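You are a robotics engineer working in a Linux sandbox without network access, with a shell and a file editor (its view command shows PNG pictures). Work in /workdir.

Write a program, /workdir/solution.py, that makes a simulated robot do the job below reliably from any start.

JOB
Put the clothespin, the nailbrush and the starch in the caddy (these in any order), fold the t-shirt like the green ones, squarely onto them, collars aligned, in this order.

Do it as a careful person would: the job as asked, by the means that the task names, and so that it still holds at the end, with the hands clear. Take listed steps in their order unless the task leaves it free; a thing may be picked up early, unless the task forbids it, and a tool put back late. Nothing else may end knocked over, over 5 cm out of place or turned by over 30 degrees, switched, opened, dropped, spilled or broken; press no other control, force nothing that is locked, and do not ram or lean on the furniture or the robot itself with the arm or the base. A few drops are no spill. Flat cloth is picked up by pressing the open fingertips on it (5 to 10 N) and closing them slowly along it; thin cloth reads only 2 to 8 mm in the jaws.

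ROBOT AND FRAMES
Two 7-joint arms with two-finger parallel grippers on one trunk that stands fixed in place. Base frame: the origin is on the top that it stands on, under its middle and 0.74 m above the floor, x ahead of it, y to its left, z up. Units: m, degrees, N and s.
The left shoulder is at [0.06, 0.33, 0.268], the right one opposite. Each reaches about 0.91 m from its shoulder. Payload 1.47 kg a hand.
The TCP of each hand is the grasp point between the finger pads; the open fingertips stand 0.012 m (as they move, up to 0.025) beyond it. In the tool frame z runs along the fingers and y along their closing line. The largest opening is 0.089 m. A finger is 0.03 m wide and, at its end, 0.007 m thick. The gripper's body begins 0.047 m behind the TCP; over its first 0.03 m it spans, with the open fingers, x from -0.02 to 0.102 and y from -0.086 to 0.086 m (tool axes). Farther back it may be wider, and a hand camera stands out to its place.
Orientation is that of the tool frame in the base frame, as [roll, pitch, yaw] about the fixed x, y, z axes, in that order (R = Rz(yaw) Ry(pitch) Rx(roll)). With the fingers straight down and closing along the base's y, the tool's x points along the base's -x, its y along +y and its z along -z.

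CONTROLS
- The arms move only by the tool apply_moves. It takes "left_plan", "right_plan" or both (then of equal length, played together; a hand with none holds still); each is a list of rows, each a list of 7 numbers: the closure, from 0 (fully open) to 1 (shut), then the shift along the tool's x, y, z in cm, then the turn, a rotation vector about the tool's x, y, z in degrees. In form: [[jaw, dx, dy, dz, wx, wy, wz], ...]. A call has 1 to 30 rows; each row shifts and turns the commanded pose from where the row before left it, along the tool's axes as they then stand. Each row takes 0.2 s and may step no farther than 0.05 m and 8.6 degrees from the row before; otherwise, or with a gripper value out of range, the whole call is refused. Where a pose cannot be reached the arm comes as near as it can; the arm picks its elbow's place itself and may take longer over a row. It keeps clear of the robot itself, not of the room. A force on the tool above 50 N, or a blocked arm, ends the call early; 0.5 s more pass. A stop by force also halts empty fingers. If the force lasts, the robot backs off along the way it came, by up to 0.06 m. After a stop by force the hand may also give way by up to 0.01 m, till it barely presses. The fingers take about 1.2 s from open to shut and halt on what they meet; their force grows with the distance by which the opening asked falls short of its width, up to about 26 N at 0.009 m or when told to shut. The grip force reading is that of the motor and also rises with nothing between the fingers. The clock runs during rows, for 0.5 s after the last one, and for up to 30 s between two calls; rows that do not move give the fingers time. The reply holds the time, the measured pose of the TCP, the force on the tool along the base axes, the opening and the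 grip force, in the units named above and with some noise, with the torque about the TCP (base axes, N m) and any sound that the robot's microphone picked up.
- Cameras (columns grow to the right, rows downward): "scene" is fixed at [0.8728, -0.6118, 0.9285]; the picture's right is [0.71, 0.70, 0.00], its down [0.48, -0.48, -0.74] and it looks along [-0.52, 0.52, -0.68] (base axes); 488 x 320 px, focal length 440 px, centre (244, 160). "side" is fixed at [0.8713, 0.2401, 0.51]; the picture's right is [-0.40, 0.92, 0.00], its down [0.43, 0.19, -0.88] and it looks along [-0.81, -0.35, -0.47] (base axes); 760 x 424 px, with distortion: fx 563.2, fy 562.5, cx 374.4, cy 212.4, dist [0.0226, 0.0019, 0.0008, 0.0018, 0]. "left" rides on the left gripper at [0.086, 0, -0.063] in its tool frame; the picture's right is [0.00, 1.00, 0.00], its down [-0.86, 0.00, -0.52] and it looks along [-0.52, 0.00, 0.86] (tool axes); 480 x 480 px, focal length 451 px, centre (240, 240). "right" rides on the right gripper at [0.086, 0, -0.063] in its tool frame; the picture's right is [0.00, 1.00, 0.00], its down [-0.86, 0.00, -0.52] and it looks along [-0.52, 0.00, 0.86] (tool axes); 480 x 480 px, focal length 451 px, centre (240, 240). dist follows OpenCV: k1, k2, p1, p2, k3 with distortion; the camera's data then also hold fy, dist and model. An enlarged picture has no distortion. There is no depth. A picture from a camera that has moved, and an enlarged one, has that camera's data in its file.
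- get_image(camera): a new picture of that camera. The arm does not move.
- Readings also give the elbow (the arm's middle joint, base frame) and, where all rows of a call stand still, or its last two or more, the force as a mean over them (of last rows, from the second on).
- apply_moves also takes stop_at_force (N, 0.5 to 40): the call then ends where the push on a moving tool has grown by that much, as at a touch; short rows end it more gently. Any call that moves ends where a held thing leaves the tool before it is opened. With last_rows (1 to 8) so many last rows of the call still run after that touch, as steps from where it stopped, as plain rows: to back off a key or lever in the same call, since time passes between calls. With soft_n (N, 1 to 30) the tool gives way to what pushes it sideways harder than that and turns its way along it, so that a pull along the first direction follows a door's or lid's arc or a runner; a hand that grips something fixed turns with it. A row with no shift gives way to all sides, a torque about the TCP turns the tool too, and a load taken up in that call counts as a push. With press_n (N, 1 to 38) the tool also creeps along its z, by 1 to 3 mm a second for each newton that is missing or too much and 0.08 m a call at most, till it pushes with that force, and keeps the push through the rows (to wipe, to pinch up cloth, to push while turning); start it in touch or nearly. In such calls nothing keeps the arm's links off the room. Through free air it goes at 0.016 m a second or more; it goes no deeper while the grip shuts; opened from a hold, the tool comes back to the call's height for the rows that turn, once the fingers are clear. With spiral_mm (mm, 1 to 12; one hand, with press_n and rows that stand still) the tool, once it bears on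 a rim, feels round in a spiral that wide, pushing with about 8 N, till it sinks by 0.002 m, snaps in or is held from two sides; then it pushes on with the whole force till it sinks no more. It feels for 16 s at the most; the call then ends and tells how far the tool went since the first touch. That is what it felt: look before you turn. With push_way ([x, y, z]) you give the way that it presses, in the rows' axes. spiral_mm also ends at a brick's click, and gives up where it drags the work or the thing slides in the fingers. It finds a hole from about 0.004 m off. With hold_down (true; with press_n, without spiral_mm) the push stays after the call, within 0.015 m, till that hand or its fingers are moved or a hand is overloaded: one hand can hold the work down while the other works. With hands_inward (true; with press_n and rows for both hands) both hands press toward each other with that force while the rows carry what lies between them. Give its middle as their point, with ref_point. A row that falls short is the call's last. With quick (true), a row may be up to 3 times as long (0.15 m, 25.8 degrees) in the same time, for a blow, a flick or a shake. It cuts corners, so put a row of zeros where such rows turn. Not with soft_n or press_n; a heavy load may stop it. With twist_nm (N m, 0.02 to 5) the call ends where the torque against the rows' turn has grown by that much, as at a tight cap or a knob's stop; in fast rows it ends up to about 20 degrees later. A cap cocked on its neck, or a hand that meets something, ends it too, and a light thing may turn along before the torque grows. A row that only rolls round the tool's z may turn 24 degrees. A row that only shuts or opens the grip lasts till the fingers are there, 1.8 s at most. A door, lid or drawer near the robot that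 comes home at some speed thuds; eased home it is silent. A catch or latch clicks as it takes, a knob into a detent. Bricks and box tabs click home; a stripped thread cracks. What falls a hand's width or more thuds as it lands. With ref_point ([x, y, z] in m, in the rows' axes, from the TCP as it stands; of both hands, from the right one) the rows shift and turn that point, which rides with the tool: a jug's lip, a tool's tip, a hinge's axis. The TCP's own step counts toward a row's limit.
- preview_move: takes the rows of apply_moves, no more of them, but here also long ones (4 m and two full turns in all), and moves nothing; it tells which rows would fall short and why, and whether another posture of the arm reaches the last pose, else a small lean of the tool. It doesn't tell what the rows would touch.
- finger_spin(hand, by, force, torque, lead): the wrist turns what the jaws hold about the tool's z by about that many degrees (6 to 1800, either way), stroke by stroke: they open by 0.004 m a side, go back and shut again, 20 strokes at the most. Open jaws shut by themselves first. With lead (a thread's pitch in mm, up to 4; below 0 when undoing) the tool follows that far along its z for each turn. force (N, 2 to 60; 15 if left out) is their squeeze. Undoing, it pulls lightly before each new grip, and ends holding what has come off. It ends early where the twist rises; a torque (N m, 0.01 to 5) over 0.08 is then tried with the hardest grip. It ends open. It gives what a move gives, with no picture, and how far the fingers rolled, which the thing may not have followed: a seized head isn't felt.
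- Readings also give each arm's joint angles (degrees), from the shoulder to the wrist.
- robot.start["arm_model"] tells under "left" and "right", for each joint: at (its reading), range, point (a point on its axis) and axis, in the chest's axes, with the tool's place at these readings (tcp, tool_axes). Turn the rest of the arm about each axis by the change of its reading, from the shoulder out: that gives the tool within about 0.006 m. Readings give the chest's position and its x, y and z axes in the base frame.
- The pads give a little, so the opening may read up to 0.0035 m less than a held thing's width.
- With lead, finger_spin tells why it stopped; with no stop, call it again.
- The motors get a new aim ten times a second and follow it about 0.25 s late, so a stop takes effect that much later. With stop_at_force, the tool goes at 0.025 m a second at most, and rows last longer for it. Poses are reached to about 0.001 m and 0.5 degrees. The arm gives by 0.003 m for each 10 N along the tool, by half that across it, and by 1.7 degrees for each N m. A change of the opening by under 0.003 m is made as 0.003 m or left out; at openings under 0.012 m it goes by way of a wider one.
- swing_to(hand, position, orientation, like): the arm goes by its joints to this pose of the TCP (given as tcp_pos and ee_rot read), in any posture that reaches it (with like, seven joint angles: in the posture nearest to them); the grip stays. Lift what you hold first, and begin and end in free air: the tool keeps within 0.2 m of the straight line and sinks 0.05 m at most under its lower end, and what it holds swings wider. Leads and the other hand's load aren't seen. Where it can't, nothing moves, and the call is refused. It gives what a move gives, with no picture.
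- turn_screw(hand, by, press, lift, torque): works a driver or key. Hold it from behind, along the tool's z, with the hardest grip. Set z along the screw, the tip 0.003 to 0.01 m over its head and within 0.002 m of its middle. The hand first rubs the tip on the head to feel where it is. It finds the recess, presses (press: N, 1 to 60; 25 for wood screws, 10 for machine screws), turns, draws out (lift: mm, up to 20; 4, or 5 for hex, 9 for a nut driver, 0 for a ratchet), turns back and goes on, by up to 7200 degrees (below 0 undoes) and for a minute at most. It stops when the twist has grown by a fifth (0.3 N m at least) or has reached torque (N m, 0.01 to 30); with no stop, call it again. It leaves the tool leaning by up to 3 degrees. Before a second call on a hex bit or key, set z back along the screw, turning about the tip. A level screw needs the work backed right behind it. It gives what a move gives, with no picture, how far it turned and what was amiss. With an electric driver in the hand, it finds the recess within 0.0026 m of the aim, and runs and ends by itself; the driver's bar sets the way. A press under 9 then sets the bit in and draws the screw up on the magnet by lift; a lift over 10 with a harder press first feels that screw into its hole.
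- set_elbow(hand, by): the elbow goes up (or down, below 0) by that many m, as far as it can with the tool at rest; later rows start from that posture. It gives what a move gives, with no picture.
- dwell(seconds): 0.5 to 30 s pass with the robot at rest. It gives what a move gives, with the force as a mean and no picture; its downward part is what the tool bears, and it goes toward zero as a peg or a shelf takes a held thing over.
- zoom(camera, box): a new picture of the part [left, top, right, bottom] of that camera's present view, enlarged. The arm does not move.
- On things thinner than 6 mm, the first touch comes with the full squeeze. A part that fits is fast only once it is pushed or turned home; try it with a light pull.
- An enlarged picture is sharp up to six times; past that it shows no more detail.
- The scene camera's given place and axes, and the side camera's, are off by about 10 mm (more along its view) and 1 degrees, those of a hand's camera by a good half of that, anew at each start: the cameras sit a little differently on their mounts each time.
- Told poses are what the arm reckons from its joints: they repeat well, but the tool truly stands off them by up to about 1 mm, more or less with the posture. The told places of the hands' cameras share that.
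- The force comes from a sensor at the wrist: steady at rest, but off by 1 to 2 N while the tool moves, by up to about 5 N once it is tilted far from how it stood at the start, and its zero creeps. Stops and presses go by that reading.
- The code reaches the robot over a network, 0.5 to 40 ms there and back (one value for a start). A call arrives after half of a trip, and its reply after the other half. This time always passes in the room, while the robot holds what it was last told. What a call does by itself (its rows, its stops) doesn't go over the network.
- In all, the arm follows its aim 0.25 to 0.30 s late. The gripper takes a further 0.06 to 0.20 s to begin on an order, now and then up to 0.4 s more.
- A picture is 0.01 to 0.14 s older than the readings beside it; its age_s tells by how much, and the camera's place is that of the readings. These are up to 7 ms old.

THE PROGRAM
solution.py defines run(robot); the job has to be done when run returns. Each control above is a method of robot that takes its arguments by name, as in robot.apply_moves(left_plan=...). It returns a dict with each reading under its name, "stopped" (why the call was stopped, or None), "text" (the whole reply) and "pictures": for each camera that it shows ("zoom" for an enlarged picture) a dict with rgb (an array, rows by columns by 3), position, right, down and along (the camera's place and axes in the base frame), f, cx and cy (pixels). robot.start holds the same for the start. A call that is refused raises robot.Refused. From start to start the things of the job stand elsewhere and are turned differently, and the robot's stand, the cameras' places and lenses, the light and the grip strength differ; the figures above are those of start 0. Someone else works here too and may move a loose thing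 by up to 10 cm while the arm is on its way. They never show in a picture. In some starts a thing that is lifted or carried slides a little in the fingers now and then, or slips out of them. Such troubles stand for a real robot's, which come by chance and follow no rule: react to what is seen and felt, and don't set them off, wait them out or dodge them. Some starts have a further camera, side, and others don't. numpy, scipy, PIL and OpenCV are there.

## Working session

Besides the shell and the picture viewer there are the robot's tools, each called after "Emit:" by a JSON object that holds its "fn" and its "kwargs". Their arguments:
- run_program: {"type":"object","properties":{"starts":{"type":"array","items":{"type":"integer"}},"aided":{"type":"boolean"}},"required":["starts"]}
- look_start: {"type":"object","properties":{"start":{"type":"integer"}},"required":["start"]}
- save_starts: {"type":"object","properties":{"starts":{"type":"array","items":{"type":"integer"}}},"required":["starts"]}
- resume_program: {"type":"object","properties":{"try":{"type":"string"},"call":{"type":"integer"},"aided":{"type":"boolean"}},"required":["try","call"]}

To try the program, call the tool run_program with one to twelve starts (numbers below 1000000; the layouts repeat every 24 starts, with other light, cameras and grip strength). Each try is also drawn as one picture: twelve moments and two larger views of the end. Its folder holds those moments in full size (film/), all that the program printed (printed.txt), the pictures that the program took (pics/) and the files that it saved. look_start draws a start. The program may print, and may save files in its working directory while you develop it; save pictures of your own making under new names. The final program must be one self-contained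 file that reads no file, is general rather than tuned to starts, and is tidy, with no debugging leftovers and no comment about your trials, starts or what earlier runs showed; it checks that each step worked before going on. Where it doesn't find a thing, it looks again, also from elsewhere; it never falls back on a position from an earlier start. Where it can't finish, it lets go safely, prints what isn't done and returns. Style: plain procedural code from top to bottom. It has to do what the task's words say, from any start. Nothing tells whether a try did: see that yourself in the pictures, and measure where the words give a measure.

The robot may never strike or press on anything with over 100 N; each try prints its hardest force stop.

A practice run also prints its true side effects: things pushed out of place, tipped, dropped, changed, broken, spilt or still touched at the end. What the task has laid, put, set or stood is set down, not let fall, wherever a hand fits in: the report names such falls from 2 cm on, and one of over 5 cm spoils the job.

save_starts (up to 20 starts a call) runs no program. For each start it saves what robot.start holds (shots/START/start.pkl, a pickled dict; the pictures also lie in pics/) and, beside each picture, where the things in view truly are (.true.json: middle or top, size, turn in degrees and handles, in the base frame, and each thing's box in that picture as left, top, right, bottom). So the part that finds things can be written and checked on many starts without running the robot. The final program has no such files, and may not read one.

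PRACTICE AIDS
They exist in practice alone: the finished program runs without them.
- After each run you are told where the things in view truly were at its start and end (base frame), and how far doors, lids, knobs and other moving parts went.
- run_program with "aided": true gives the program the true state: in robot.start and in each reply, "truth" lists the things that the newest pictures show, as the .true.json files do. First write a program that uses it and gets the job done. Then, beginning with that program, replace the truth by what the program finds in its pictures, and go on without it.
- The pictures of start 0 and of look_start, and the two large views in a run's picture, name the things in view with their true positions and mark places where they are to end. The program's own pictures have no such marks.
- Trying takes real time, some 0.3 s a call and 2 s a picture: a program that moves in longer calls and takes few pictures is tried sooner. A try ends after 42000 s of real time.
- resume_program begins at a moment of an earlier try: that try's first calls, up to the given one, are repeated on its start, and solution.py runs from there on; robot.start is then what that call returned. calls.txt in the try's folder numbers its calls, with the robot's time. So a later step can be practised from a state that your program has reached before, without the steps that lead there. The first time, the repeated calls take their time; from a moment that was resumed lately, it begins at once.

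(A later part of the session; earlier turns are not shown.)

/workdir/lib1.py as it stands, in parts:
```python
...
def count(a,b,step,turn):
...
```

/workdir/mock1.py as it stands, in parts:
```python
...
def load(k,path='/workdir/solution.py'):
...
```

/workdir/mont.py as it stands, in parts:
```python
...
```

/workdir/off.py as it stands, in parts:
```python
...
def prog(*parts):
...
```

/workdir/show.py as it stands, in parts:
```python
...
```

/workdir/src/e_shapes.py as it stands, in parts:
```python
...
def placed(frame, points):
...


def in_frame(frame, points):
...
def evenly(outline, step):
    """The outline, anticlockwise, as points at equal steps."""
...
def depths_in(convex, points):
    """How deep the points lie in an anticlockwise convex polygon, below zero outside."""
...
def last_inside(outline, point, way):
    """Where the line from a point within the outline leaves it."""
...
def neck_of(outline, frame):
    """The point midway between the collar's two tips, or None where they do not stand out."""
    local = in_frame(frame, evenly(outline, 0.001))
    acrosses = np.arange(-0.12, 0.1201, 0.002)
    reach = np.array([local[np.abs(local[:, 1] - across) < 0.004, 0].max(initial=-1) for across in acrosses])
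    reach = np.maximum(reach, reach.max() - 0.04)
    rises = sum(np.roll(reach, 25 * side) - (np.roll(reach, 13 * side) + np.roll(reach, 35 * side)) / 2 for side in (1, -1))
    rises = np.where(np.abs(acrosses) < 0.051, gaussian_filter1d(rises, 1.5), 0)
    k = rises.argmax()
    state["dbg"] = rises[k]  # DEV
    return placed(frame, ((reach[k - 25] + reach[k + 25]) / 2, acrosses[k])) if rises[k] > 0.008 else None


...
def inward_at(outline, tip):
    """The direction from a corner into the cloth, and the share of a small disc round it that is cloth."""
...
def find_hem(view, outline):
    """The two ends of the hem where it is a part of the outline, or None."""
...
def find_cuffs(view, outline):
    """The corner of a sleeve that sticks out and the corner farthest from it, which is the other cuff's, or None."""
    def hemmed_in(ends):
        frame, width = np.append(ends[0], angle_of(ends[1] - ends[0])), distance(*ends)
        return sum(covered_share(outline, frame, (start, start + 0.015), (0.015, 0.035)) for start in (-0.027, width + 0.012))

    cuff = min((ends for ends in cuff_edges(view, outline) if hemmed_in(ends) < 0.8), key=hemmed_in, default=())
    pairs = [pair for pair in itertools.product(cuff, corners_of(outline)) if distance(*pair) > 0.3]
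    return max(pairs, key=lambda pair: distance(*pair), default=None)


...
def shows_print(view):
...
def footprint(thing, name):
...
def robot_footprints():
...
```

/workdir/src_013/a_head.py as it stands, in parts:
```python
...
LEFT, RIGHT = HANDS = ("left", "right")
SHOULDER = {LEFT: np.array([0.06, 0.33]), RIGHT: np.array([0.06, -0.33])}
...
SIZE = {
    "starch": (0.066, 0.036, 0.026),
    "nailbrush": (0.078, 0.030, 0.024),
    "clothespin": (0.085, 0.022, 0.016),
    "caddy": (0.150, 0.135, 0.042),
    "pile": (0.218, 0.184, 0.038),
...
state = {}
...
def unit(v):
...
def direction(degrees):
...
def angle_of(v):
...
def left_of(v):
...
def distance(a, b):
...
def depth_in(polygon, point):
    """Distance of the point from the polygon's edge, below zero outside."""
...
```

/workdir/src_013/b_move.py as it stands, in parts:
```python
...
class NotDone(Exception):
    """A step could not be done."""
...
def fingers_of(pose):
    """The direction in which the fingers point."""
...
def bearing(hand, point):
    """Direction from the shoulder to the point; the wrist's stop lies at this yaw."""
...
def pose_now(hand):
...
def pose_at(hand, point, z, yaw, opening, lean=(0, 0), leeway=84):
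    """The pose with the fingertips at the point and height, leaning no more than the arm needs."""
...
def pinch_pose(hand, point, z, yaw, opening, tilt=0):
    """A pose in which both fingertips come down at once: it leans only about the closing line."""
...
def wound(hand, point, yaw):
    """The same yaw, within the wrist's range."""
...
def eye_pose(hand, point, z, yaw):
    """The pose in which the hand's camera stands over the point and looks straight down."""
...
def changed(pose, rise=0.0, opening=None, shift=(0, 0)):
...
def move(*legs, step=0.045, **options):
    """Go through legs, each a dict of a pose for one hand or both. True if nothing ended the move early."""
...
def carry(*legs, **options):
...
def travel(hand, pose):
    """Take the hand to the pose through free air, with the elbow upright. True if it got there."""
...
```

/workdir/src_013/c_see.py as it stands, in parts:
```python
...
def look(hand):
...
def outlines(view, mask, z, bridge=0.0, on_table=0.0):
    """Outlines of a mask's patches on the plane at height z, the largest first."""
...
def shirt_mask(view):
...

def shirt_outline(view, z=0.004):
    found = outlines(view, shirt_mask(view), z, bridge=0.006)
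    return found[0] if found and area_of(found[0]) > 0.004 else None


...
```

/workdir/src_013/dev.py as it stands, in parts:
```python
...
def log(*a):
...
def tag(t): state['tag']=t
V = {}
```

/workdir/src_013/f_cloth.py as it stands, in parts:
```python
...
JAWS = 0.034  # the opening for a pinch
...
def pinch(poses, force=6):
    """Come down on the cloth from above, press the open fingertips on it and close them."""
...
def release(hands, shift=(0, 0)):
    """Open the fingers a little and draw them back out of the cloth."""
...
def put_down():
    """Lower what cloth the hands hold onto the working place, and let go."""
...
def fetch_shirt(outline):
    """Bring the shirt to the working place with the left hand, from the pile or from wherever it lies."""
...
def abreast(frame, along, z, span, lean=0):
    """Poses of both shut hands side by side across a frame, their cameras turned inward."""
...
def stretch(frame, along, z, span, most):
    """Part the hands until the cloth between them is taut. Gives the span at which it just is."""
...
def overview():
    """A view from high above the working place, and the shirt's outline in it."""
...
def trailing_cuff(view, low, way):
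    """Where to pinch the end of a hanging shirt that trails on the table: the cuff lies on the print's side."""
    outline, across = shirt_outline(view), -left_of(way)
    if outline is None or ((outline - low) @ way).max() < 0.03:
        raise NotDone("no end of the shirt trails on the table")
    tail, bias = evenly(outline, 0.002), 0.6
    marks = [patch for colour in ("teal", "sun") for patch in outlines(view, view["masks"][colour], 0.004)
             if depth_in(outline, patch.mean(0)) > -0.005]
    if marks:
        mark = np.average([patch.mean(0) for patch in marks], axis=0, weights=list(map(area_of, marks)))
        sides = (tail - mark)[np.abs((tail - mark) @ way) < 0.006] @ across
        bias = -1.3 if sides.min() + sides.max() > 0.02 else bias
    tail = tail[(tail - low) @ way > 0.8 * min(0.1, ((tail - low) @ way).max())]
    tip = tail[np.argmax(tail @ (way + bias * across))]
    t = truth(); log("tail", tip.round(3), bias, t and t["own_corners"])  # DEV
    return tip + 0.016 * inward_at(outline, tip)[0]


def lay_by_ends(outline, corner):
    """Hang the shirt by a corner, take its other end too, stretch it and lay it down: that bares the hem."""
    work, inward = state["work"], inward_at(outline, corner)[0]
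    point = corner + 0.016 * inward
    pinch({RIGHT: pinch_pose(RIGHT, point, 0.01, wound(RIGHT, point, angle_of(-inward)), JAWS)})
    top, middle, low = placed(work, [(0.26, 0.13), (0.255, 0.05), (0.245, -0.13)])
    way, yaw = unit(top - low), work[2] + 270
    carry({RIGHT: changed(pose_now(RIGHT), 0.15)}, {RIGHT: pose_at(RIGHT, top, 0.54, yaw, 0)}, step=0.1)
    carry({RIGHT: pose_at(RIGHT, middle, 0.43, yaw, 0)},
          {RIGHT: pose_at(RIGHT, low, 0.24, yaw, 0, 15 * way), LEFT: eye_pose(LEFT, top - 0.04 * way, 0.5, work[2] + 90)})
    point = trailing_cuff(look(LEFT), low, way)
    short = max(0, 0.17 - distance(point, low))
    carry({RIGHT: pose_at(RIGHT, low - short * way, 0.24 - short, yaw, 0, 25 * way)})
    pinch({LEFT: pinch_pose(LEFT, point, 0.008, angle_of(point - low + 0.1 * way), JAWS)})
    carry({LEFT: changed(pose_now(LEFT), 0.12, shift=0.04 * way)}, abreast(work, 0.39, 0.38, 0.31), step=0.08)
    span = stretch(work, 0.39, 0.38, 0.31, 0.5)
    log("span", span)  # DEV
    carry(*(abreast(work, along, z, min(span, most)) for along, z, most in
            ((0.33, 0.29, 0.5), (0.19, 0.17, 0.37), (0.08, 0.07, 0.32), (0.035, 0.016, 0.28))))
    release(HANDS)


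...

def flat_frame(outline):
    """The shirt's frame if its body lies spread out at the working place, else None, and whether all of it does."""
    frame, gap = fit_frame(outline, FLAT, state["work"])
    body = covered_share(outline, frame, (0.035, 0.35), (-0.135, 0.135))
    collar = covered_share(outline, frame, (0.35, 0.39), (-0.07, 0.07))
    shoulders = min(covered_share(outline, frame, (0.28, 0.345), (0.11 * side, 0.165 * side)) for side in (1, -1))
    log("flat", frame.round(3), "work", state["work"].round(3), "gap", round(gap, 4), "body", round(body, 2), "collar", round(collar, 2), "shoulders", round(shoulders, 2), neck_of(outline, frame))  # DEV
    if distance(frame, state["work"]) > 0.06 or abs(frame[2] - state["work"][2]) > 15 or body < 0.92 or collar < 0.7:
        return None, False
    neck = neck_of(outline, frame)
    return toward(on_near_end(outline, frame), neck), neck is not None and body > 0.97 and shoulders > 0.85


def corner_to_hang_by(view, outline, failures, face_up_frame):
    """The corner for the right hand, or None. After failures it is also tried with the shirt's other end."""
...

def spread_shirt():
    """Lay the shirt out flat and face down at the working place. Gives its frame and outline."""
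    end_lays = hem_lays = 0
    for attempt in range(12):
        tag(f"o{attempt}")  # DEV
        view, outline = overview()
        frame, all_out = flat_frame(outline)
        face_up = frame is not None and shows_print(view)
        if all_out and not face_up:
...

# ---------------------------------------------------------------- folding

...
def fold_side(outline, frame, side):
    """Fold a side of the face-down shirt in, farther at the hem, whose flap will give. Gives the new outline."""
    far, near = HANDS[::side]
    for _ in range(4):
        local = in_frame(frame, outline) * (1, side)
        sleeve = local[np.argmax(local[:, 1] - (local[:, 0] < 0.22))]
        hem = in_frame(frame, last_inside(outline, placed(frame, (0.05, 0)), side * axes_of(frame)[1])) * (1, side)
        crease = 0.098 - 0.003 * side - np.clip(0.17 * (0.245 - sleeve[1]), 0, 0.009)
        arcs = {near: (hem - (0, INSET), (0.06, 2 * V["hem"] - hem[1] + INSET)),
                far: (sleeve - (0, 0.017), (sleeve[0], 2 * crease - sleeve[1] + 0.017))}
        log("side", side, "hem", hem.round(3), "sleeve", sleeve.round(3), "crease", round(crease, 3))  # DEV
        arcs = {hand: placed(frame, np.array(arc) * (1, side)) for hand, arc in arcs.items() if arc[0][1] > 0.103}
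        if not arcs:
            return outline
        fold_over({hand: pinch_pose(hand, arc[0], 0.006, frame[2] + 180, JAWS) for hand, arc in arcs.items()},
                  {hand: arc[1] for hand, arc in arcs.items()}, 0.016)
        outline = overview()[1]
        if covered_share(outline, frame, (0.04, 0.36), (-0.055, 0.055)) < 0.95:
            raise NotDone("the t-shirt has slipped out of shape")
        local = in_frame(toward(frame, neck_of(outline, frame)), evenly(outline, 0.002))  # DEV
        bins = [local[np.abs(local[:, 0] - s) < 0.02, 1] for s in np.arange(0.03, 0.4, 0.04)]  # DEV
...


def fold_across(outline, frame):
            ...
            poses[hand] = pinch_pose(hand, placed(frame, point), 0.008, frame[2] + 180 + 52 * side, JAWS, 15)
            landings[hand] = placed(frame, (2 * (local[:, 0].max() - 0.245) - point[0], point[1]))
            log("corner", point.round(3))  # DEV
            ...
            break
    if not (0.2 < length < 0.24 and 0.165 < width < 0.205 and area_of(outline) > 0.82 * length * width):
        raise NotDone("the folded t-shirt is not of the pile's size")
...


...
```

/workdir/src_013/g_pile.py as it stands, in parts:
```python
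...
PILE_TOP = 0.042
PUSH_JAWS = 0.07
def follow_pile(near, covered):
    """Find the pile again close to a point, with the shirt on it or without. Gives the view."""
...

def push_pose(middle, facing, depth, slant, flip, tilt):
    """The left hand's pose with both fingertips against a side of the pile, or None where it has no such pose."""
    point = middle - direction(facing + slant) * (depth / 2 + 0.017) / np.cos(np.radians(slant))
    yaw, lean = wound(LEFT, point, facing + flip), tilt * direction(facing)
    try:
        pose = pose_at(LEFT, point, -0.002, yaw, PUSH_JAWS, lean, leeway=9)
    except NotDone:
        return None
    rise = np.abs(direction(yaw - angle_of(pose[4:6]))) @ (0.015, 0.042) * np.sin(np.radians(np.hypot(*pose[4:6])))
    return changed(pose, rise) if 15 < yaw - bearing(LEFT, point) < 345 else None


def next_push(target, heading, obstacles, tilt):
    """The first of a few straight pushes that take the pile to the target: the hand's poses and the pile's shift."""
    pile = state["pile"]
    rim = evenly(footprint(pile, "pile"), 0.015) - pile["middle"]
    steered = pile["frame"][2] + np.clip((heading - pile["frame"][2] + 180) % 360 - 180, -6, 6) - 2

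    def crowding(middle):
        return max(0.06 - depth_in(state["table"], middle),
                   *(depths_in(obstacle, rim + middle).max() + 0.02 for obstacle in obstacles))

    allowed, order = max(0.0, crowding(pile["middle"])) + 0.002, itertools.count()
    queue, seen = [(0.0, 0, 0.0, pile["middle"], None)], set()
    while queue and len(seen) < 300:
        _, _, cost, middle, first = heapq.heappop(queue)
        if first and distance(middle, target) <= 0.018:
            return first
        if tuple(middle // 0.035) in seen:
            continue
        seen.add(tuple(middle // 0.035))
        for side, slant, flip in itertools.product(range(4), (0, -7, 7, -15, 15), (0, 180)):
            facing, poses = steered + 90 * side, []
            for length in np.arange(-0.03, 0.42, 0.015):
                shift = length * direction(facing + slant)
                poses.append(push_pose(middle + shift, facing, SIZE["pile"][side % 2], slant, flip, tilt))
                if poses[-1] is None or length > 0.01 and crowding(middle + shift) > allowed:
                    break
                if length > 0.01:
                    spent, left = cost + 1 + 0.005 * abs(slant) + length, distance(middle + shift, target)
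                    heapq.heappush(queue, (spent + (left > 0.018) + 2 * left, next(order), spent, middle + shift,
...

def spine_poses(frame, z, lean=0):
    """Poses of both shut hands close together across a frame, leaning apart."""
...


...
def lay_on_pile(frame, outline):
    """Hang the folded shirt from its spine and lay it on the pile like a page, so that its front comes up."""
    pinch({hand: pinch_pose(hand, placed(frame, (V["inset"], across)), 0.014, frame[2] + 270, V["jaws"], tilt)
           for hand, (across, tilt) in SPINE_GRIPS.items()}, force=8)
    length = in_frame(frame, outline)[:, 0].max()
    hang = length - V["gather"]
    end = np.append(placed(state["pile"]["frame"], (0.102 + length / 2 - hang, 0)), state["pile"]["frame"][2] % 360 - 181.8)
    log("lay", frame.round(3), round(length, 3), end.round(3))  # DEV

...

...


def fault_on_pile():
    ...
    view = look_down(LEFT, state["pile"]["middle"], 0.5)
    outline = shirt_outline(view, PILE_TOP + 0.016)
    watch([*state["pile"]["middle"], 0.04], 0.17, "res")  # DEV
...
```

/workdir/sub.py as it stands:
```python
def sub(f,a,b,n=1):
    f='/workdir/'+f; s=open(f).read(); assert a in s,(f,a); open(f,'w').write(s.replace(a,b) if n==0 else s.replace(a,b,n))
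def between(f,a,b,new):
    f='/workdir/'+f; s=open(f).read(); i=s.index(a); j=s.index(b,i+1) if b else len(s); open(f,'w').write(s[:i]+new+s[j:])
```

View /workdir/view/b.png

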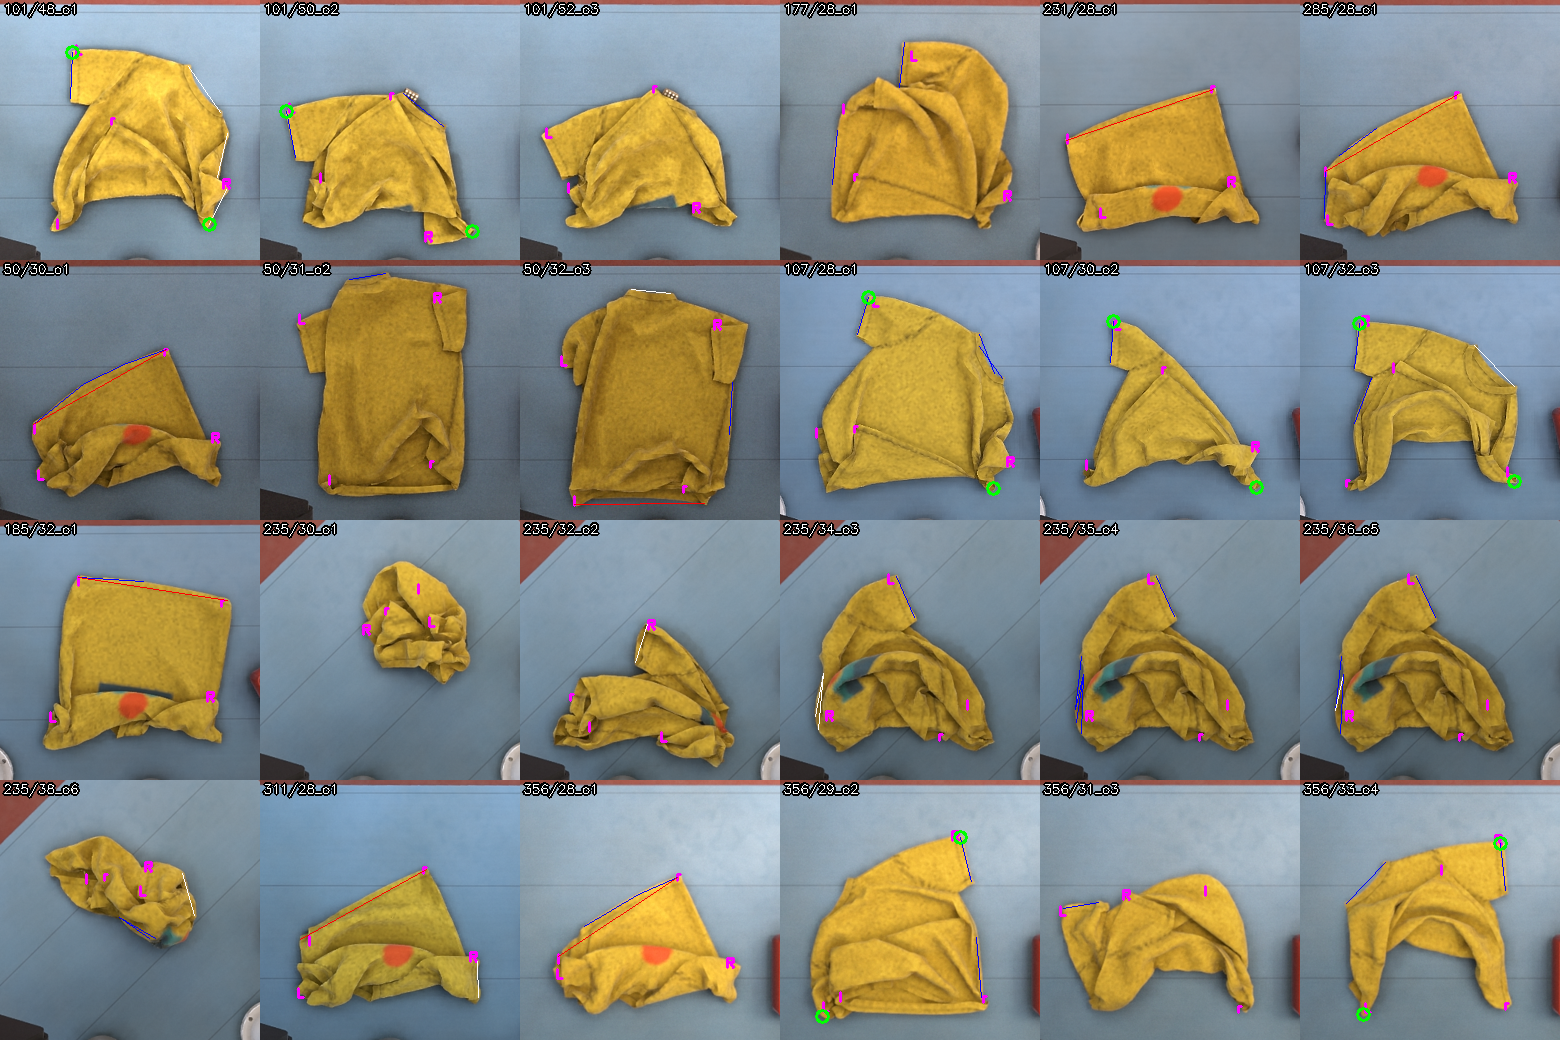

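```bash
cd /workdir && python3 - <<'E'
from sub import *
f='src/e_shapes.py'
sub(f,'hemmed_in(ends) < 0.8','hemmed_in(ends) < 1.1')
sub(f,'    state["dbg"] = rises[k]  # DEV\n','')
sub(f,'if rises[k] > 0.008','if rises[k] > 0.011')
f='src/f_cloth.py'
between(f,'def lay_by_ends(','def flat_frame(','''def lay_between_hands(*lift):
    """Lift the shirt with both hands, stretch it and draw it onto the table toward the robot."""
    work = state["work"]
    carry(*lift, abreast(work, 0.39, 0.38, 0.31), step=0.08)
    span = stretch(work, 0.39, 0.38, 0.31, 0.5)
    log("span", span)  # DEV
    carry(*(abreast(work, along, z, min(span, most)) for along, z, most in
            ((0.33, 0.29, 0.5), (0.19, 0.17, 0.37), (0.08, 0.07, 0.32), (0.035, 0.016, 0.28))))
    release(HANDS)


def lay_by_ends(outline, corner):
    """Hang the shirt by a corner and take its other end too. If these are the cuffs, that bares the hem."""
    work, inward = state["work"], inward_at(outline, corner)[0]
    point = corner + 0.016 * inward
    pinch({RIGHT: pinch_pose(RIGHT, point, 0.01, wound(RIGHT, point, angle_of(-inward)), JAWS)})
    top, middle, low = placed(work, [(0.26, 0.13), (0.255, 0.05), (0.245, -0.13)])
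    way, yaw = unit(top - low), work[2] + 270
    carry({RIGHT: changed(pose_now(RIGHT), 0.15)}, {RIGHT: pose_at(RIGHT, top, 0.54, yaw, 0)}, step=0.1)
    carry({RIGHT: pose_at(RIGHT, middle, 0.43, yaw, 0)},
          {RIGHT: pose_at(RIGHT, low, 0.24, yaw, 0, 15 * way), LEFT: eye_pose(LEFT, top - 0.04 * way, 0.5, work[2] + 90)})
    point = trailing_cuff(look(LEFT), low, way)
    short = max(0, 0.17 - distance(point, low))
    carry({RIGHT: pose_at(RIGHT, low - short * way, 0.24 - short, yaw, 0, 25 * way)})
    pinch({LEFT: pinch_pose(LEFT, point, 0.008, angle_of(point - low + 0.1 * way), JAWS)})
    lay_between_hands({LEFT: changed(pose_now(LEFT), 0.12, shift=0.04 * way)})


def lay_by_cuffs(outline, cuffs):
    """Take both cuffs where they lie, and lay the shirt down with its hem bare."""
    right, left = (cuff + 0.016 * inward_at(outline, cuff)[0] for cuff in sorted(cuffs, key=lambda cuff: cuff[1]))
    yaw = angle_of(left - right)
    pinch({LEFT: pinch_pose(LEFT, left, 0.01, yaw, JAWS), RIGHT: pinch_pose(RIGHT, right, 0.01, yaw + 180, JAWS)})
    lay_between_hands({hand: changed(pose_now(hand), 0.12) for hand in HANDS})


def lay_by_hem(outline, hem):
    """Hang the shirt by the hem's corners and draw it onto the table toward the robot, the collar trailing."""
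    work, along = state["work"], unit(hem[1] - hem[0])
    covered = [distance(*hem) < 0.285 and inward_at(outline, end)[1] > 0.41 for end in hem]
    ends = [last_inside(outline, end + side * (0.018 + 0.027 * hidden) * along + 0.02 * left_of(along), -left_of(along))
            + 0.012 * left_of(along) for end, side, hidden in zip(hem, (1, -1), covered)]
    right, left = sorted(ends, key=lambda point: in_frame(work, point)[1])
    span = distance(left, right)
    taken = np.append((left + right) / 2, (angle_of(left - right) + 90 - work[2]) % 360 - 180 + work[2])
    apart = np.clip(250 * (0.25 - span), 0, 20)
    pinch({LEFT: pinch_pose(LEFT, left, 0.006, taken[2] + 90, JAWS, -apart),
           RIGHT: pinch_pose(RIGHT, right, 0.006, taken[2] + 270, JAWS, -apart)})
    hung = np.append(placed(work, (0.555, 0)), work[2])
    carry(*(abreast(taken + (hung - taken) * share, 0, z, span)
            for share, z in ((0, 0.08), (0.25, 0.24), (0.6, 0.4), (1, 0.46))), step=0.07)
    if span < 0.262:
        span = stretch(hung, 0, 0.46, span, 0.278)
    carry(*(abreast(work, along, z, span, lean) for along, z, lean in
            ((0.505, 0.37, 0), (0.338, 0.22, 0), (0.15, 0.08, 5), (0.06, 0.03, 10), (0.02, 0.014, 10))))
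    release(HANDS, -0.012 * direction(work[2]))


''')
between(f,'def spread_shirt(','# ---------------------------------------------------------------- folding','''def hem_to_lay_by(view, outline, frame):
    """The ends of the hem as its stitches show them, or else as the spread body does, or None."""
    hem = find_hem(view, outline)
    if hem is None and frame is not None:
        return [last_inside(outline, placed(frame, (0.06, 0.13 * side)), direction(frame[2] + 180 - 25 * side))
                for side in (1, -1)]
    return hem


def spread_shirt():
    """Lay the shirt out flat and face down at the working place. Gives its frame and outline."""
    holds = []
    for _ in range(14):
        tag(f"o{len(holds)}")  # DEV
        view, outline = overview()
        frame, all_out = flat_frame(outline)
        face_up = frame is not None and shows_print(view)
        if all_out and not face_up:
            return frame, outline
        if time.time() - state["t0"] > V["limit"]: raise SystemExit  # DEV
        hem = None if face_up or holds[-2:] == ["hem", "hem"] else hem_to_lay_by(view, outline, frame)
        cuffs = None if face_up or "cuffs" in holds[-2:] and holds[-1] != "ends" else find_cuffs(view, outline)
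        holds.append("hem" if hem else "cuffs" if cuffs else "ends")
        tag(f"{holds[-1]}{len(holds) - 1}")  # DEV
        try:
            if hem:
                lay_by_hem(outline, hem)
            elif cuffs:
                lay_by_cuffs(outline, cuffs)
            else:
                corner = corner_to_hang_by(view, outline, holds.count("ends") - 1, frame if face_up else None)
                if corner is None:
                    fetch_shirt(outline)
                else:
                    lay_by_ends(outline, corner)
        except NotDone as mishap:
            log("NOTDONE", mishap)  # DEV
            put_down()
    raise NotDone("the t-shirt does not come to lie flat")


''')
sub(f,'local[:, 0].max() - 0.245','local[:, 0].max() - 0.237')
sub(f,'0.2 < length < 0.24','0.19 < length < 0.24')
sub(f,'2 * V["hem"] - hem[1]','2 * 0.082 - hem[1]')
sub(f,'    tail = tail[(tail - low) @ way > 0.8','    bias = V.pop("bias", bias)  # DEV\n    tail = tail[(tail - low) @ way > 0.8')

f='src/g_pile.py'
between(f,'def push_pose(','def spine_poses(','''def push_pose(middle, facing, depth, slant, flip, tilt):
    """The left hand's pose with both fingertips against a side of the pile, or None where it has no such pose."""
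    point = middle - direction(facing + slant) * (depth / 2 + 0.017) / np.cos(np.radians(slant))
    cramped = np.clip(0.225 - distance(point, SHOULDER[LEFT]), 0, 0.03) * unit(point - SHOULDER[LEFT])
    point = point + 0.5 * (cramped @ direction(facing + 90)) * direction(facing + 90)
    yaw, lean = wound(LEFT, point, facing + flip), tilt * direction(facing) - 200 * cramped
    try:
        pose = pose_at(LEFT, point, -0.002, yaw, PUSH_JAWS, lean, leeway=6)
    except NotDone:
        return None
    rise = np.abs(direction(yaw - angle_of(pose[4:6]))) @ (0.015, 0.042) * np.sin(np.radians(np.hypot(*pose[4:6])))
    return changed(pose, rise) if 15 < yaw - bearing(LEFT, point) < 345 else None


def next_push(target, heading, obstacles, tilt, failed):
    """The first of a few straight pushes that take the pile to the target: its kind, its poses and the pile's shift."""
    pile = state["pile"]
    rim = evenly(footprint(pile, "pile"), 0.015) - pile["middle"]
    steered = pile["frame"][2] + np.clip((heading - pile["frame"][2] + 180) % 360 - 180, -6, 6) - 2

    def crowding(middle):
        return max(0.06 - depth_in(state["table"], middle),
                   *(depths_in(obstacle, rim + middle).max() + 0.02 for obstacle in obstacles))

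    allowed, order = max(0.0, crowding(pile["middle"])) + 0.002, itertools.count()
    queue, seen = [(0.0, 0, 0.0, pile["middle"], None)], set()
    while queue and len(seen) < 300:
        _, _, cost, middle, first = heapq.heappop(queue)
        if first and distance(middle, target) <= 0.018:
            return first
        if tuple(middle // 0.035) in seen:
            continue
        seen.add(tuple(middle // 0.035))
        for side, slant, flip in itertools.product(range(4), (0, -7, 7, -15, 15), (0, 180)):
            facing, poses = steered + 90 * side, []
            for length in np.arange(-0.03, 0.42, 0.015):
                shift = length * direction(facing + slant)
                poses.append(push_pose(middle + shift, facing, SIZE["pile"][side % 2], slant, flip, tilt))
                if poses[-1] is None or length > 0.01 and crowding(middle + shift) > allowed:
                    break
                if length > 0.01:
                    spent = cost + 1 + 0.005 * abs(slant) + length + (0 if first else 0.7 * failed.count((side, flip)))
                    left = distance(middle + shift, target)
                    heapq.heappush(queue, (spent + (left > 0.018) + 2 * left, next(order), spent, middle + shift,
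                                           first or ((side, flip), poses[:], shift)))
    raise NotDone("there is no way to push the pile")


def push(poses, way):
    """Bring the fingers down beside the pile and go through the poses. True if nothing stopped them."""
    if not travel(LEFT, changed(poses[0], 0.13)):
        return False
    move({LEFT: changed(poses[0], 0.05)})
    move({LEFT: poses[0]}, stop_at_force=6)
    raised = pose_now(LEFT)[2] - poses[0][2]
    pushed = raised < 0.012 and move(*({LEFT: changed(pose, raised * (raised > 0.002))} for pose in poses[1:]))
    move({LEFT: changed(pose_now(LEFT), 0.004, shift=-0.025 * way)})
    return pushed


def push_pile(target, heading, bundle=None):
    """Slide the pile over the table to the target, past the folded shirt or else with the shirt on it."""
    covered, failed = bundle is None, []
    obstacles = robot_footprints() + ([] if covered else [bundle])
    for _ in range(8):
        if distance(state["pile"]["middle"], target) < 0.027:
            return
        t0 = time.time()  # DEV
        kind, poses, shift = next_push(target, heading, obstacles, 18 if covered else 0, failed)
        log("push", shift.round(3), round((angle_of(shift) - state["pile"]["frame"][2]) % 360), round(time.time() - t0, 1))  # DEV
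        if not push(poses, unit(shift)):
            failed.append(kind)
        follow_pile(state["pile"]["middle"] + shift, covered)
    raise NotDone("the pile does not slide to its place")


''')
sub(f,'0.102 + length / 2 - hang','0.099 + length / 2 - hang')
sub(f,'(V["inset"], across)), 0.014, frame[2] + 270, V["jaws"], tilt)','(0.012, across)), 0.014, frame[2] + 270, 0.044, tilt)')
sub(f,'length - V["gather"]','length - 0.034')
sub(f,'outline = shirt_outline(view, PILE_TOP + 0.016)','outline = shirt_outline(view, PILE_TOP + 0.016, bridge=0.045)')
f='src/c_see.py'
sub(f,'def shirt_outline(view, z=0.004):\n    found = outlines(view, shirt_mask(view), z, bridge=0.006)','def shirt_outline(view, z=0.004, bridge=0.006):\n    found = outlines(view, shirt_mask(view), z, bridge)')
E
cat > tpush.py <<'E'
# plans of all pushes for the 24 pile homes
import time,sys
from off import *
ns=prog('a_head.py','b_move.py','c_see.py','e_shapes.py','g_pile.py'); globals().update(ns)
H={0:(.167,.512,185),1:(.32,.457,172),2:(.205,.625,162),3:(.297,.272,203),4:(.193,.526,171),5:(.2,.55,197),6:(.25,.63,178),7:(.35,.49,178),8:(.282,.616,200),9:(.296,.349,150),10:(.33,.55,200),11:(.323,.623,148),12:(.24,.53,178),13:(.291,.604,196),14:(.2,.58,166),15:(.42,.524,186),16:(.3,.6,211),17:(.228,.537,156),18:(.288,.494,162),19:(-.108,.431,236),20:(.381,.601,156),21:(.336,.432,197),22:(.256,.52,202),23:(.268,.507,183)}
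PL=pickle.load(open('places.pkl','rb'))
def setp(m,a): state['pile']=dict(middle=np.array(m),axis=direction(a),frame=np.append(m-0.109*direction(a),a))
for n in map(int,sys.argv[1:]) if sys.argv[1:] else H:
    P=PL.get(n,PL[2]); state['table']=np.array(P['table'],float); w=P['frame']; h=np.array(H[n]); setp(h[:2],h[2]); out=[]
    bundle=footprint(dict(middle=placed(w,(0.31,0)),axis=direction(w[2])),'pile')
    for tgt,hd,ob,tilt in((np.array([0.385,w[1]+0.095+0.07+(footprint(state['pile'],'pile')-h[:2])[:,1].max()]),180,[bundle],0),(h[:2],h[2],[],18)):
        for _ in range(6):
            if distance(state['pile']['middle'],tgt)<.027: break
            try: k,poses,sh=next_push(tgt,hd,robot_footprints()+ob,tilt,[])
            except NotDone as e: out.append('NOWAY'); break
            r=min(distance(p[:3]-0.247*fingers_of(p),SHOULDER[LEFT]) for p in poses); out.append(f"{sh.round(2)} r{r:.3f} lean{max(np.hypot(*p[4:6]) for p in poses):.0f}"); setp(state['pile']['middle']+sh,state['pile']['frame'][2])
        out.append('||')
    print(n,*out,flush=True)
E
python3 tpush.py
```

```text
0 [ 0.15 -0.01] r0.225 lean6 [ 0.05 -0.23] r0.290 lean0 || [-0.07  0.21] r0.283 lean18 [-0.13  0.03] r0.360 lean18 ||
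1 [ 0.03 -0.18] r0.280 lean0 [ 0.03 -0.  ] r0.201 lean12 || [0.01 0.15] r0.326 lean18 [-0.07  0.01] r0.471 lean18 ||
2 [ 0.17 -0.09] r0.328 lean0 [ 0.   -0.22] r0.330 lean0 || [0.02 0.18] r0.299 lean18 [-0.18  0.13] r0.382 lean18 ||
3 [0.07 0.02] r0.200 lean12 || [-0.07 -0.03] r0.436 lean18 ||
4 [ 0.16 -0.06] r0.230 lean0 [ 0.03 -0.18] r0.309 lean0 || [0.03 0.13] r0.322 lean18 [-0.2  0.1] r0.363 lean18 ||
5 [ 0.12 -0.26] r0.226 lean2 [0.06 0.02] r0.199 lean12 || [-0.14  0.25] r0.253 lean18 [-0.03 -0.01] r0.438 lean18 ||
6 [ 0.08 -0.35] r0.253 lean0 [0.04 0.01] r0.200 lean12 || [-0.06  0.32] r0.280 lean18 [-0.06  0.  ] r0.485 lean18 ||
7 [ 0.02 -0.22] r0.303 lean0 || [-0.01  0.22] r0.300 lean18 ||
8 [ 0.11 -0.31] r0.303 lean0 || [-0.1   0.31] r0.305 lean18 ||
9 [ 0.09 -0.08] r0.211 lean6 || [-0.09  0.08] r0.418 lean18 ||
10 [ 0.05 -0.25] r0.310 lean0 || [-0.05  0.25] r0.323 lean18 ||
11 [-0.04 -0.19] r0.324 lean0 [ 0.11 -0.1 ] r0.225 lean0 || [0.08 0.12] r0.272 lean18 [-0.15  0.17] r0.446 lean18 ||
12 [ 0.07 -0.29] r0.225 lean1 [0.07 0.02] r0.201 lean9 || [-0.05  0.25] r0.288 lean18 [-0.09  0.02] r0.424 lean18 ||
13 [ 0.08 -0.3 ] r0.294 lean0 || [-0.08  0.31] r0.296 lean18 ||
14 [ 0.16 -0.08] r0.286 lean0 [ 0.02 -0.21] r0.321 lean0 || [0.04 0.14] r0.319 lean18 [-0.22  0.13] r0.369 lean18 ||
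15 [-0.04 -0.24] r0.346 lean0 || [0.05 0.24] r0.347 lean18 ||
16 [ 0.09 -0.3 ] r0.305 lean0 || [-0.08  0.31] r0.331 lean18 ||
17 [ 0.16 -0.11] r0.266 lean0 [-0.01 -0.09] r0.350 lean0 || [0.03 0.05] r0.285 lean18 [-0.17  0.15] r0.360 lean18 ||
18 [ 0.   -0.13] r0.269 lean0 [ 0.09 -0.05] r0.201 lean12 || [0.03 0.08] r0.311 lean18 [-0.12  0.09] r0.418 lean18 ||
19 [0.12 0.13] r0.226 lean6 NOWAY || NOWAY ||
20 [-0.02 -0.28] r0.322 lean0 [ 0.03 -0.01] r0.203 lean9 || [0.05 0.25] r0.301 lean18 [-0.05  0.03] r0.533 lean18 ||
21 [ 0.04 -0.14] r0.293 lean0 || [-0.04  0.14] r0.339 lean18 ||
22 [ 0.12 -0.22] r0.264 lean0 || [-0.12  0.23] r0.283 lean18 ||
23 [ 0.06 -0.26] r0.242 lean0 [0.06 0.01] r0.205 lean12 || [-0.07  0.25] r0.292 lean18 [-0.04 -0.  ] r0.455 lean18 ||
```

```bash
cd /workdir && python3 - <<'E'
from sub import *
f='src/g_pile.py'
sub(f,'''                    spent = cost + 1 + 0.005 * abs(slant) + length + (0 if first else 0.7 * failed.count((side, flip)))
''','''                    spent = cost + 1 + 0.005 * abs(slant) + length + (0 if first else 0.7 * failed.count((side, flip)))
                    spent += 20 * max(0, 0.21 - distance(poses[0], SHOULDER[LEFT]))
''')
E
python3 tpush.py
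```

```text
0 [ 0.15 -0.01] r0.225 lean6 [ 0.05 -0.23] r0.290 lean0 || [-0.07  0.21] r0.283 lean18 [-0.13  0.03] r0.360 lean18 ||
1 [ 0.04 -0.22] r0.280 lean0 [0.01 0.03] r0.335 lean0 || [-0.02  0.18] r0.299 lean18 [-0.03  0.01] r0.478 lean18 ||
2 [ 0.17 -0.09] r0.328 lean0 [ 0.   -0.22] r0.330 lean0 || [0.02 0.18] r0.299 lean18 [-0.18  0.13] r0.382 lean18 ||
3 [ 0.01 -0.03] r0.228 lean2 [0.06 0.04] r0.226 lean5 || [-0.06 -0.01] r0.453 lean18 ||
4 [ 0.16 -0.06] r0.230 lean0 [ 0.03 -0.18] r0.309 lean0 || [0.03 0.13] r0.322 lean18 [-0.2  0.1] r0.363 lean18 ||
5 [0.06 0.01] r0.226 lean6 [ 0.12 -0.26] r0.275 lean0 || [-0.14  0.25] r0.254 lean18 [-0.03 -0.01] r0.435 lean18 ||
6 [ 0.04 -0.  ] r0.307 lean0 [ 0.08 -0.35] r0.296 lean0 || [-0.06  0.32] r0.278 lean18 [-0.06  0.01] r0.475 lean18 ||
7 [ 0.02 -0.22] r0.303 lean0 || [-0.01  0.22] r0.300 lean18 ||
8 [ 0.11 -0.31] r0.303 lean0 || [-0.1   0.31] r0.305 lean18 ||
9 [ 0.09 -0.08] r0.211 lean6 || [-0.09  0.08] r0.418 lean18 ||
10 [ 0.05 -0.25] r0.310 lean0 || [-0.05  0.25] r0.323 lean18 ||
11 [-0.04 -0.19] r0.324 lean0 [ 0.11 -0.1 ] r0.225 lean0 || [0.08 0.12] r0.272 lean18 [-0.15  0.17] r0.446 lean18 ||
12 [ 0.09 -0.  ] r0.226 lean4 [ 0.06 -0.26] r0.307 lean0 || [-0.05  0.24] r0.302 lean18 [-0.1   0.02] r0.422 lean18 ||
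13 [ 0.08 -0.3 ] r0.294 lean0 || [-0.08  0.31] r0.296 lean18 ||
14 [ 0.16 -0.08] r0.286 lean0 [ 0.02 -0.21] r0.321 lean0 || [0.04 0.14] r0.319 lean18 [-0.22  0.13] r0.369 lean18 ||
15 [-0.04 -0.24] r0.346 lean0 || [0.05 0.24] r0.347 lean18 ||
16 [ 0.09 -0.3 ] r0.305 lean0 || [-0.08  0.31] r0.331 lean18 ||
17 [ 0.16 -0.11] r0.266 lean0 [-0.01 -0.09] r0.350 lean0 || [0.03 0.05] r0.285 lean18 [-0.17  0.15] r0.360 lean18 ||
18 [ 0.1  -0.03] r0.226 lean2 [-0.02 -0.16] r0.334 lean0 || [0.03 0.12] r0.299 lean18 [-0.11  0.05] r0.426 lean18 ||
19 [0.11 0.1 ] r0.226 lean6 NOWAY || NOWAY ||
20 [-0.03 -0.33] r0.307 lean0 [0.02 0.02] r0.273 lean0 || [0.05 0.27] r0.288 lean18 [-0.04  0.02] r0.527 lean18 ||
21 [ 0.04 -0.14] r0.293 lean0 || [-0.04  0.14] r0.339 lean18 ||
22 [ 0.12 -0.22] r0.264 lean0 || [-0.12  0.23] r0.283 lean18 ||
23 [ 0.06 -0.01] r0.226 lean3 [ 0.05 -0.23] r0.298 lean0 || [-0.07  0.23] r0.289 lean18 [-0.04 -0.  ] r0.452 lean18 ||
```

```bash
cd /workdir && grep -B3 -E "blocked" runs/013_start235/log.txt | grep -v "^NOTDONE\|^truth\|^flat" | cut -c1-260 | head -40; python3 -c "
import pickle;P=pickle.load(open('places.pkl','rb'));print(P[19]['table'].round(2).tolist())"; ./show.py a 3 400 '013_start235/0[1-4]*' '013_start235/11*' '013_start235/*o0*'
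```

```text
  [ends0] rows 3 t 125.6 real 31 r [0.0, 0.125, 0.011] [121, 0, 0] F[-0.6, -0.8, 2.6] o0.0339 g0.1 e0.06 
  [ends0] rows 3 t 128.2 real 184 r [0.001, 0.126, 0.006] [121, 0, 0] F[-0.1, -1.2, 5.0] o0.0019 g28.4 e0.06 
  [ends0] rows 11 t 131.1 real 111 r [0.357, 0.077, 0.537] [269, 11, 14] F[0.1, -0.5, -0.5] o0.0019 g28.6 e0.10 
  [ends0] rows 13 t 135.0 real 111 l [0.368, 0.18, 0.331] [99, 0, -21] F[-0.4, 0.3, 0.0] o0.089 g0.1 e-0.05 r [0.349, -0.12, 0.296] [269, -5, 8] F[0.2, -0.3, -0.2] o0.0019 g28.0 e0.05 stopped in row 12 (right hand): the arm was blocked; the commanded pose is n
--
  swung left [-19. -10.   0. 110.   0.  80. -79.] [-0.1, -22.8, -16.9, 135.4, -7.2, 66.7, -72.9] 138.9  [ 0.001 -0.001  0.001  0.    -0.05   0.087]
  [ends0] rows 5 t 140.5 real 114 r [0.395, -0.015, 0.45] [269, -5, 8] F[0.5, -0.5, -0.2] o0.0019 g27.6 e0.11 
  [ends0] rows 10 t 143.1 real 136 r [0.293, -0.153, 0.059] [269, -5, 8] F[0.3, -0.3, 0.1] o0.0019 g28.0 e0.06 
  [ends0] rows 4 t 145.9 real 129 r [0.305, -0.149, 0.116] [269, -5, 8] F[0.4, -0.7, 0.3] o0.0259 g0.0 e0.04 stopped in row 4 (right hand): the arm was blocked (upper arm on something outside); the commanded pose is now the measured one
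  [o1] rows 1 t 146.9 real 13 r [0.305, -0.148, 0.135] [269, -4, 8] F[0.5, -0.4, 0.4] o0.0259 g0.0 e0.03 stopped in row 1 (right hand): the arm was blocked (upper arm on something outside); the commanded pose is now the measured one
--
  [ends1] rows 1 t 182.4 real 31 l [0.488, 0.127, 0.38] [89, 0, 0] F[-0.4, -3.5, -0.4] o0.0035 g27.8 e0.11 r [0.481, -0.241, 0.38] [269, 0, 0] F[-0.1, 3.0, -0.2] o0.0061 g13.8 e0.07 
span 0.355
  [ends1] rows 14 t 186.1 real 173 l [0.131, 0.094, 0.018] [89, 0, 0] F[-0.4, 0.1, 0.3] o0.0035 g27.5 e0.01 r [0.127, -0.194, 0.016] [269, -6, -14] F[0.2, -1.5, 1.4] o0.0061 g14.4 e-0.05 
  [ends1] rows 4 t 188.6 real 141 l [0.131, 0.093, 0.064] [89, 0, 0] F[0.2, 0.3, -0.1] o0.0256 g0.0 e-0.02 r [0.135, -0.181, 0.068] [269, -7, -14] F[-0.4, -0.9, -0.3] o0.0259 g0.1 e-0.08 stopped in row 4 (right hand): the arm was blocked (upper arm on somethin
  [o2] rows 1 t 190.6 real 14 r [0.136, -0.179, 0.089] [269, -8, -15] F[-0.1, -1.0, 0.0] o0.0259 g0.0 e-0.08 stopped in row 1 (right hand): the arm was blocked (upper arm on something outside); the commanded pose is now the measured one
--
  [ends2] rows 1 t 234.6 real 45 l [0.487, 0.143, 0.38] [89, 0, 0] F[-0.1, -1.5, -0.1] o0.0035 g5.2 e0.11 r [0.481, -0.255, 0.379] [269, 0, 0] F[0.1, 1.4, -0.5] o0.0032 g27.7 e0.08 
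span 0.385
  [ends2] rows 14 t 238.9 real 184 l [0.133, 0.089, 0.015] [89, 0, 0] F[0.1, 0.4, 0.7] o0.0035 g5.6 e0.03 r [0.128, -0.192, 0.016] [269, -6, -14] F[0.2, -0.9, 0.2] o0.0032 g27.5 e0.03 
  [ends2] rows 4 t 241.8 real 66 l [0.133, 0.088, 0.032] [89, 0, 0] F[-0.1, 0.3, 0.2] o0.0256 g0.1 e0.02 r [0.137, -0.183, 0.03] [269, -7, -14] F[0.1, -0.8, -0.3] o0.0262 g0.1 e0.03 stopped in row 4 (right hand): the arm was blocked (upper arm on something out
  [o3] rows 2 t 243.8 real 13 r [0.144, -0.178, 0.045] [269, -7, -14] F[-0.3, -0.7, -0.1] o0.0262 g0.1 e0.02 stopped in row 2 (right hand): the arm was blocked (upper arm on something outside); the commanded pose is now the measured one
--
  swung left [-19. -10.   0. 110.   0.  80. -79.] [-1.7, -22.8, -15.7, 135.6, -6.4, 66.2, -73.8] 254.9  [ 0.001 -0.001  0.    -0.1    0.273 -0.074]
  swung right [ 46. -10.   0. 110.   0.  80.  52.] [7.0, -46.4, 15.0, 152.6, 20.3, 82.9, -10.2] 257.8 stopped (right hand): the arm was blocked (upper arm on something outside); the commanded pose is now the measured one [ 1.150e-01 -2.000e-02  6.200e-02  2.85
  [ends3] rows 5 t 259.6 real 24 r [0.225, -0.181, 0.196] [198, -13, 5] F[0.3, -1.0, 0.0] o0.0346 g0.1 e-0.12 stopped in row 3 (right hand): the arm was blocked (upper arm on something outside); the commanded pose is now the measured one
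  [ends3] rows 5 t 260.7 real 4 r [0.225, -0.182, 0.196] [198, -13, 5] F[0.0, -0.5, -0.2] o0.0346 g0.1 e-0.10 stopped in row 1 (right hand): the arm was blocked; the commanded pose is now the measured one
  [ends3] rows 2 t 262.5 real 6 l [0.4, 0.451, 0.279] [120, 0, 0] F[-0.5, 0.4, 0.3] o0.089 g0.1 e-0.01 
  swung left [-19. -10.   0. 110.   0.  80. -79.] [-1.6, -22.7, -15.9, 135.7, -6.5, 66.2, -73.9] 263.6  [ 0.001  0.001 -0.001 -0.1    0.186 -0.124]
  [ends3] rows 2 t 264.6 real 6 r [0.225, -0.181, 0.218] [198, -13, 5] F[0.3, -0.7, 0.0] o0.0346 g0.0 e-0.10 stopped in row 2 (right hand): the arm was blocked (upper arm on something outside); the commanded pose is now the measured one
--
  swung left [-19. -10.   0. 110.   0.  80. -79.] [-1.7, -22.7, -15.6, 135.6, -6.5, 66.5, -73.6] 274.3  [ 0.    -0.001  0.     0.     0.087  0.05 ]
  swung right [ 73. -10.   0. 110.   0.  80. -23.] [52.0, -38.0, -18.4, 150.6, -14.1, 75.3, -35.0] 277.4 stopped (right hand): the arm was blocked (upper arm on something outside); the commanded pose is now the measured one [  0.154  -0.026   0.042 -17.521  -6
  [ends4] rows 4 t 279.4 real 37 r [0.275, -0.204, 0.174] [260, -5, -8] F[0.3, -0.8, 0.1] o0.0336 g0.0 e-0.01 stopped in row 2 (right hand): the arm was blocked (upper arm on something outside); the commanded pose is now the measured one
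  [ends4] rows 5 t 281.5 real 6 r [0.259, -0.195, 0.146] [262, -4, -10] F[-0.2, -1.0, -0.1] o0.0336 g0.0 e-0.01 stopped in row 3 (right hand): the arm was blocked (upper arm on something outside); the commanded pose is now the measured one
  [ends4] rows 2 t 283.3 real 5 l [0.402, 0.45, 0.28] [120, 0, 0] F[-0.3, -0.1, 0.2] o0.089 g0.0 e-0.01 
  swung left [-19. -10.   0. 110.   0.  80. -79.] [-1.6, -22.6, -15.8, 135.6, -6.6, 66.3, -73.6] 284.3  [ 0.     0.    -0.001  0.    -0.    -0.   ]
  [ends4] rows 2 t 286.6 real 10 r [0.27, -0.188, 0.196] [262, -4, -10] F[0.0, -0.7, -0.2] o0.0336 g0.0 e-0.01 stopped in row 2 (right hand): the arm was blocked (upper arm on something outside); the commanded pose is now the measured one
--
  [ends5] rows 13 t 314.0 real 106 l [0.354, 0.066, 0.382] [89, 0, -31] F[-0.1, 0.5, 0.3] o0.089 g0.1 e-0.03 r [0.338, -0.184, 0.24] [269, -6, 11] F[0.4, -0.6, -0.5] o0.0035 g27.8 e0.00 
[[0.33000001311302185, -0.5], [0.6299999952316284, -0.20000000298023224], [0.6399999856948853, -0.029999999329447746], [0.019999999552965164, 0.6000000238418579], [-0.029999999329447746, 0.6399999856948853], [-0.03999999910593033, 0.6200000047683716], [-0.029999999329447746, -0.28999999165534973], [0.03999999910593033, -0.4699999988079071], [0.05000000074505806, -0.49000000953674316]]
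6
```

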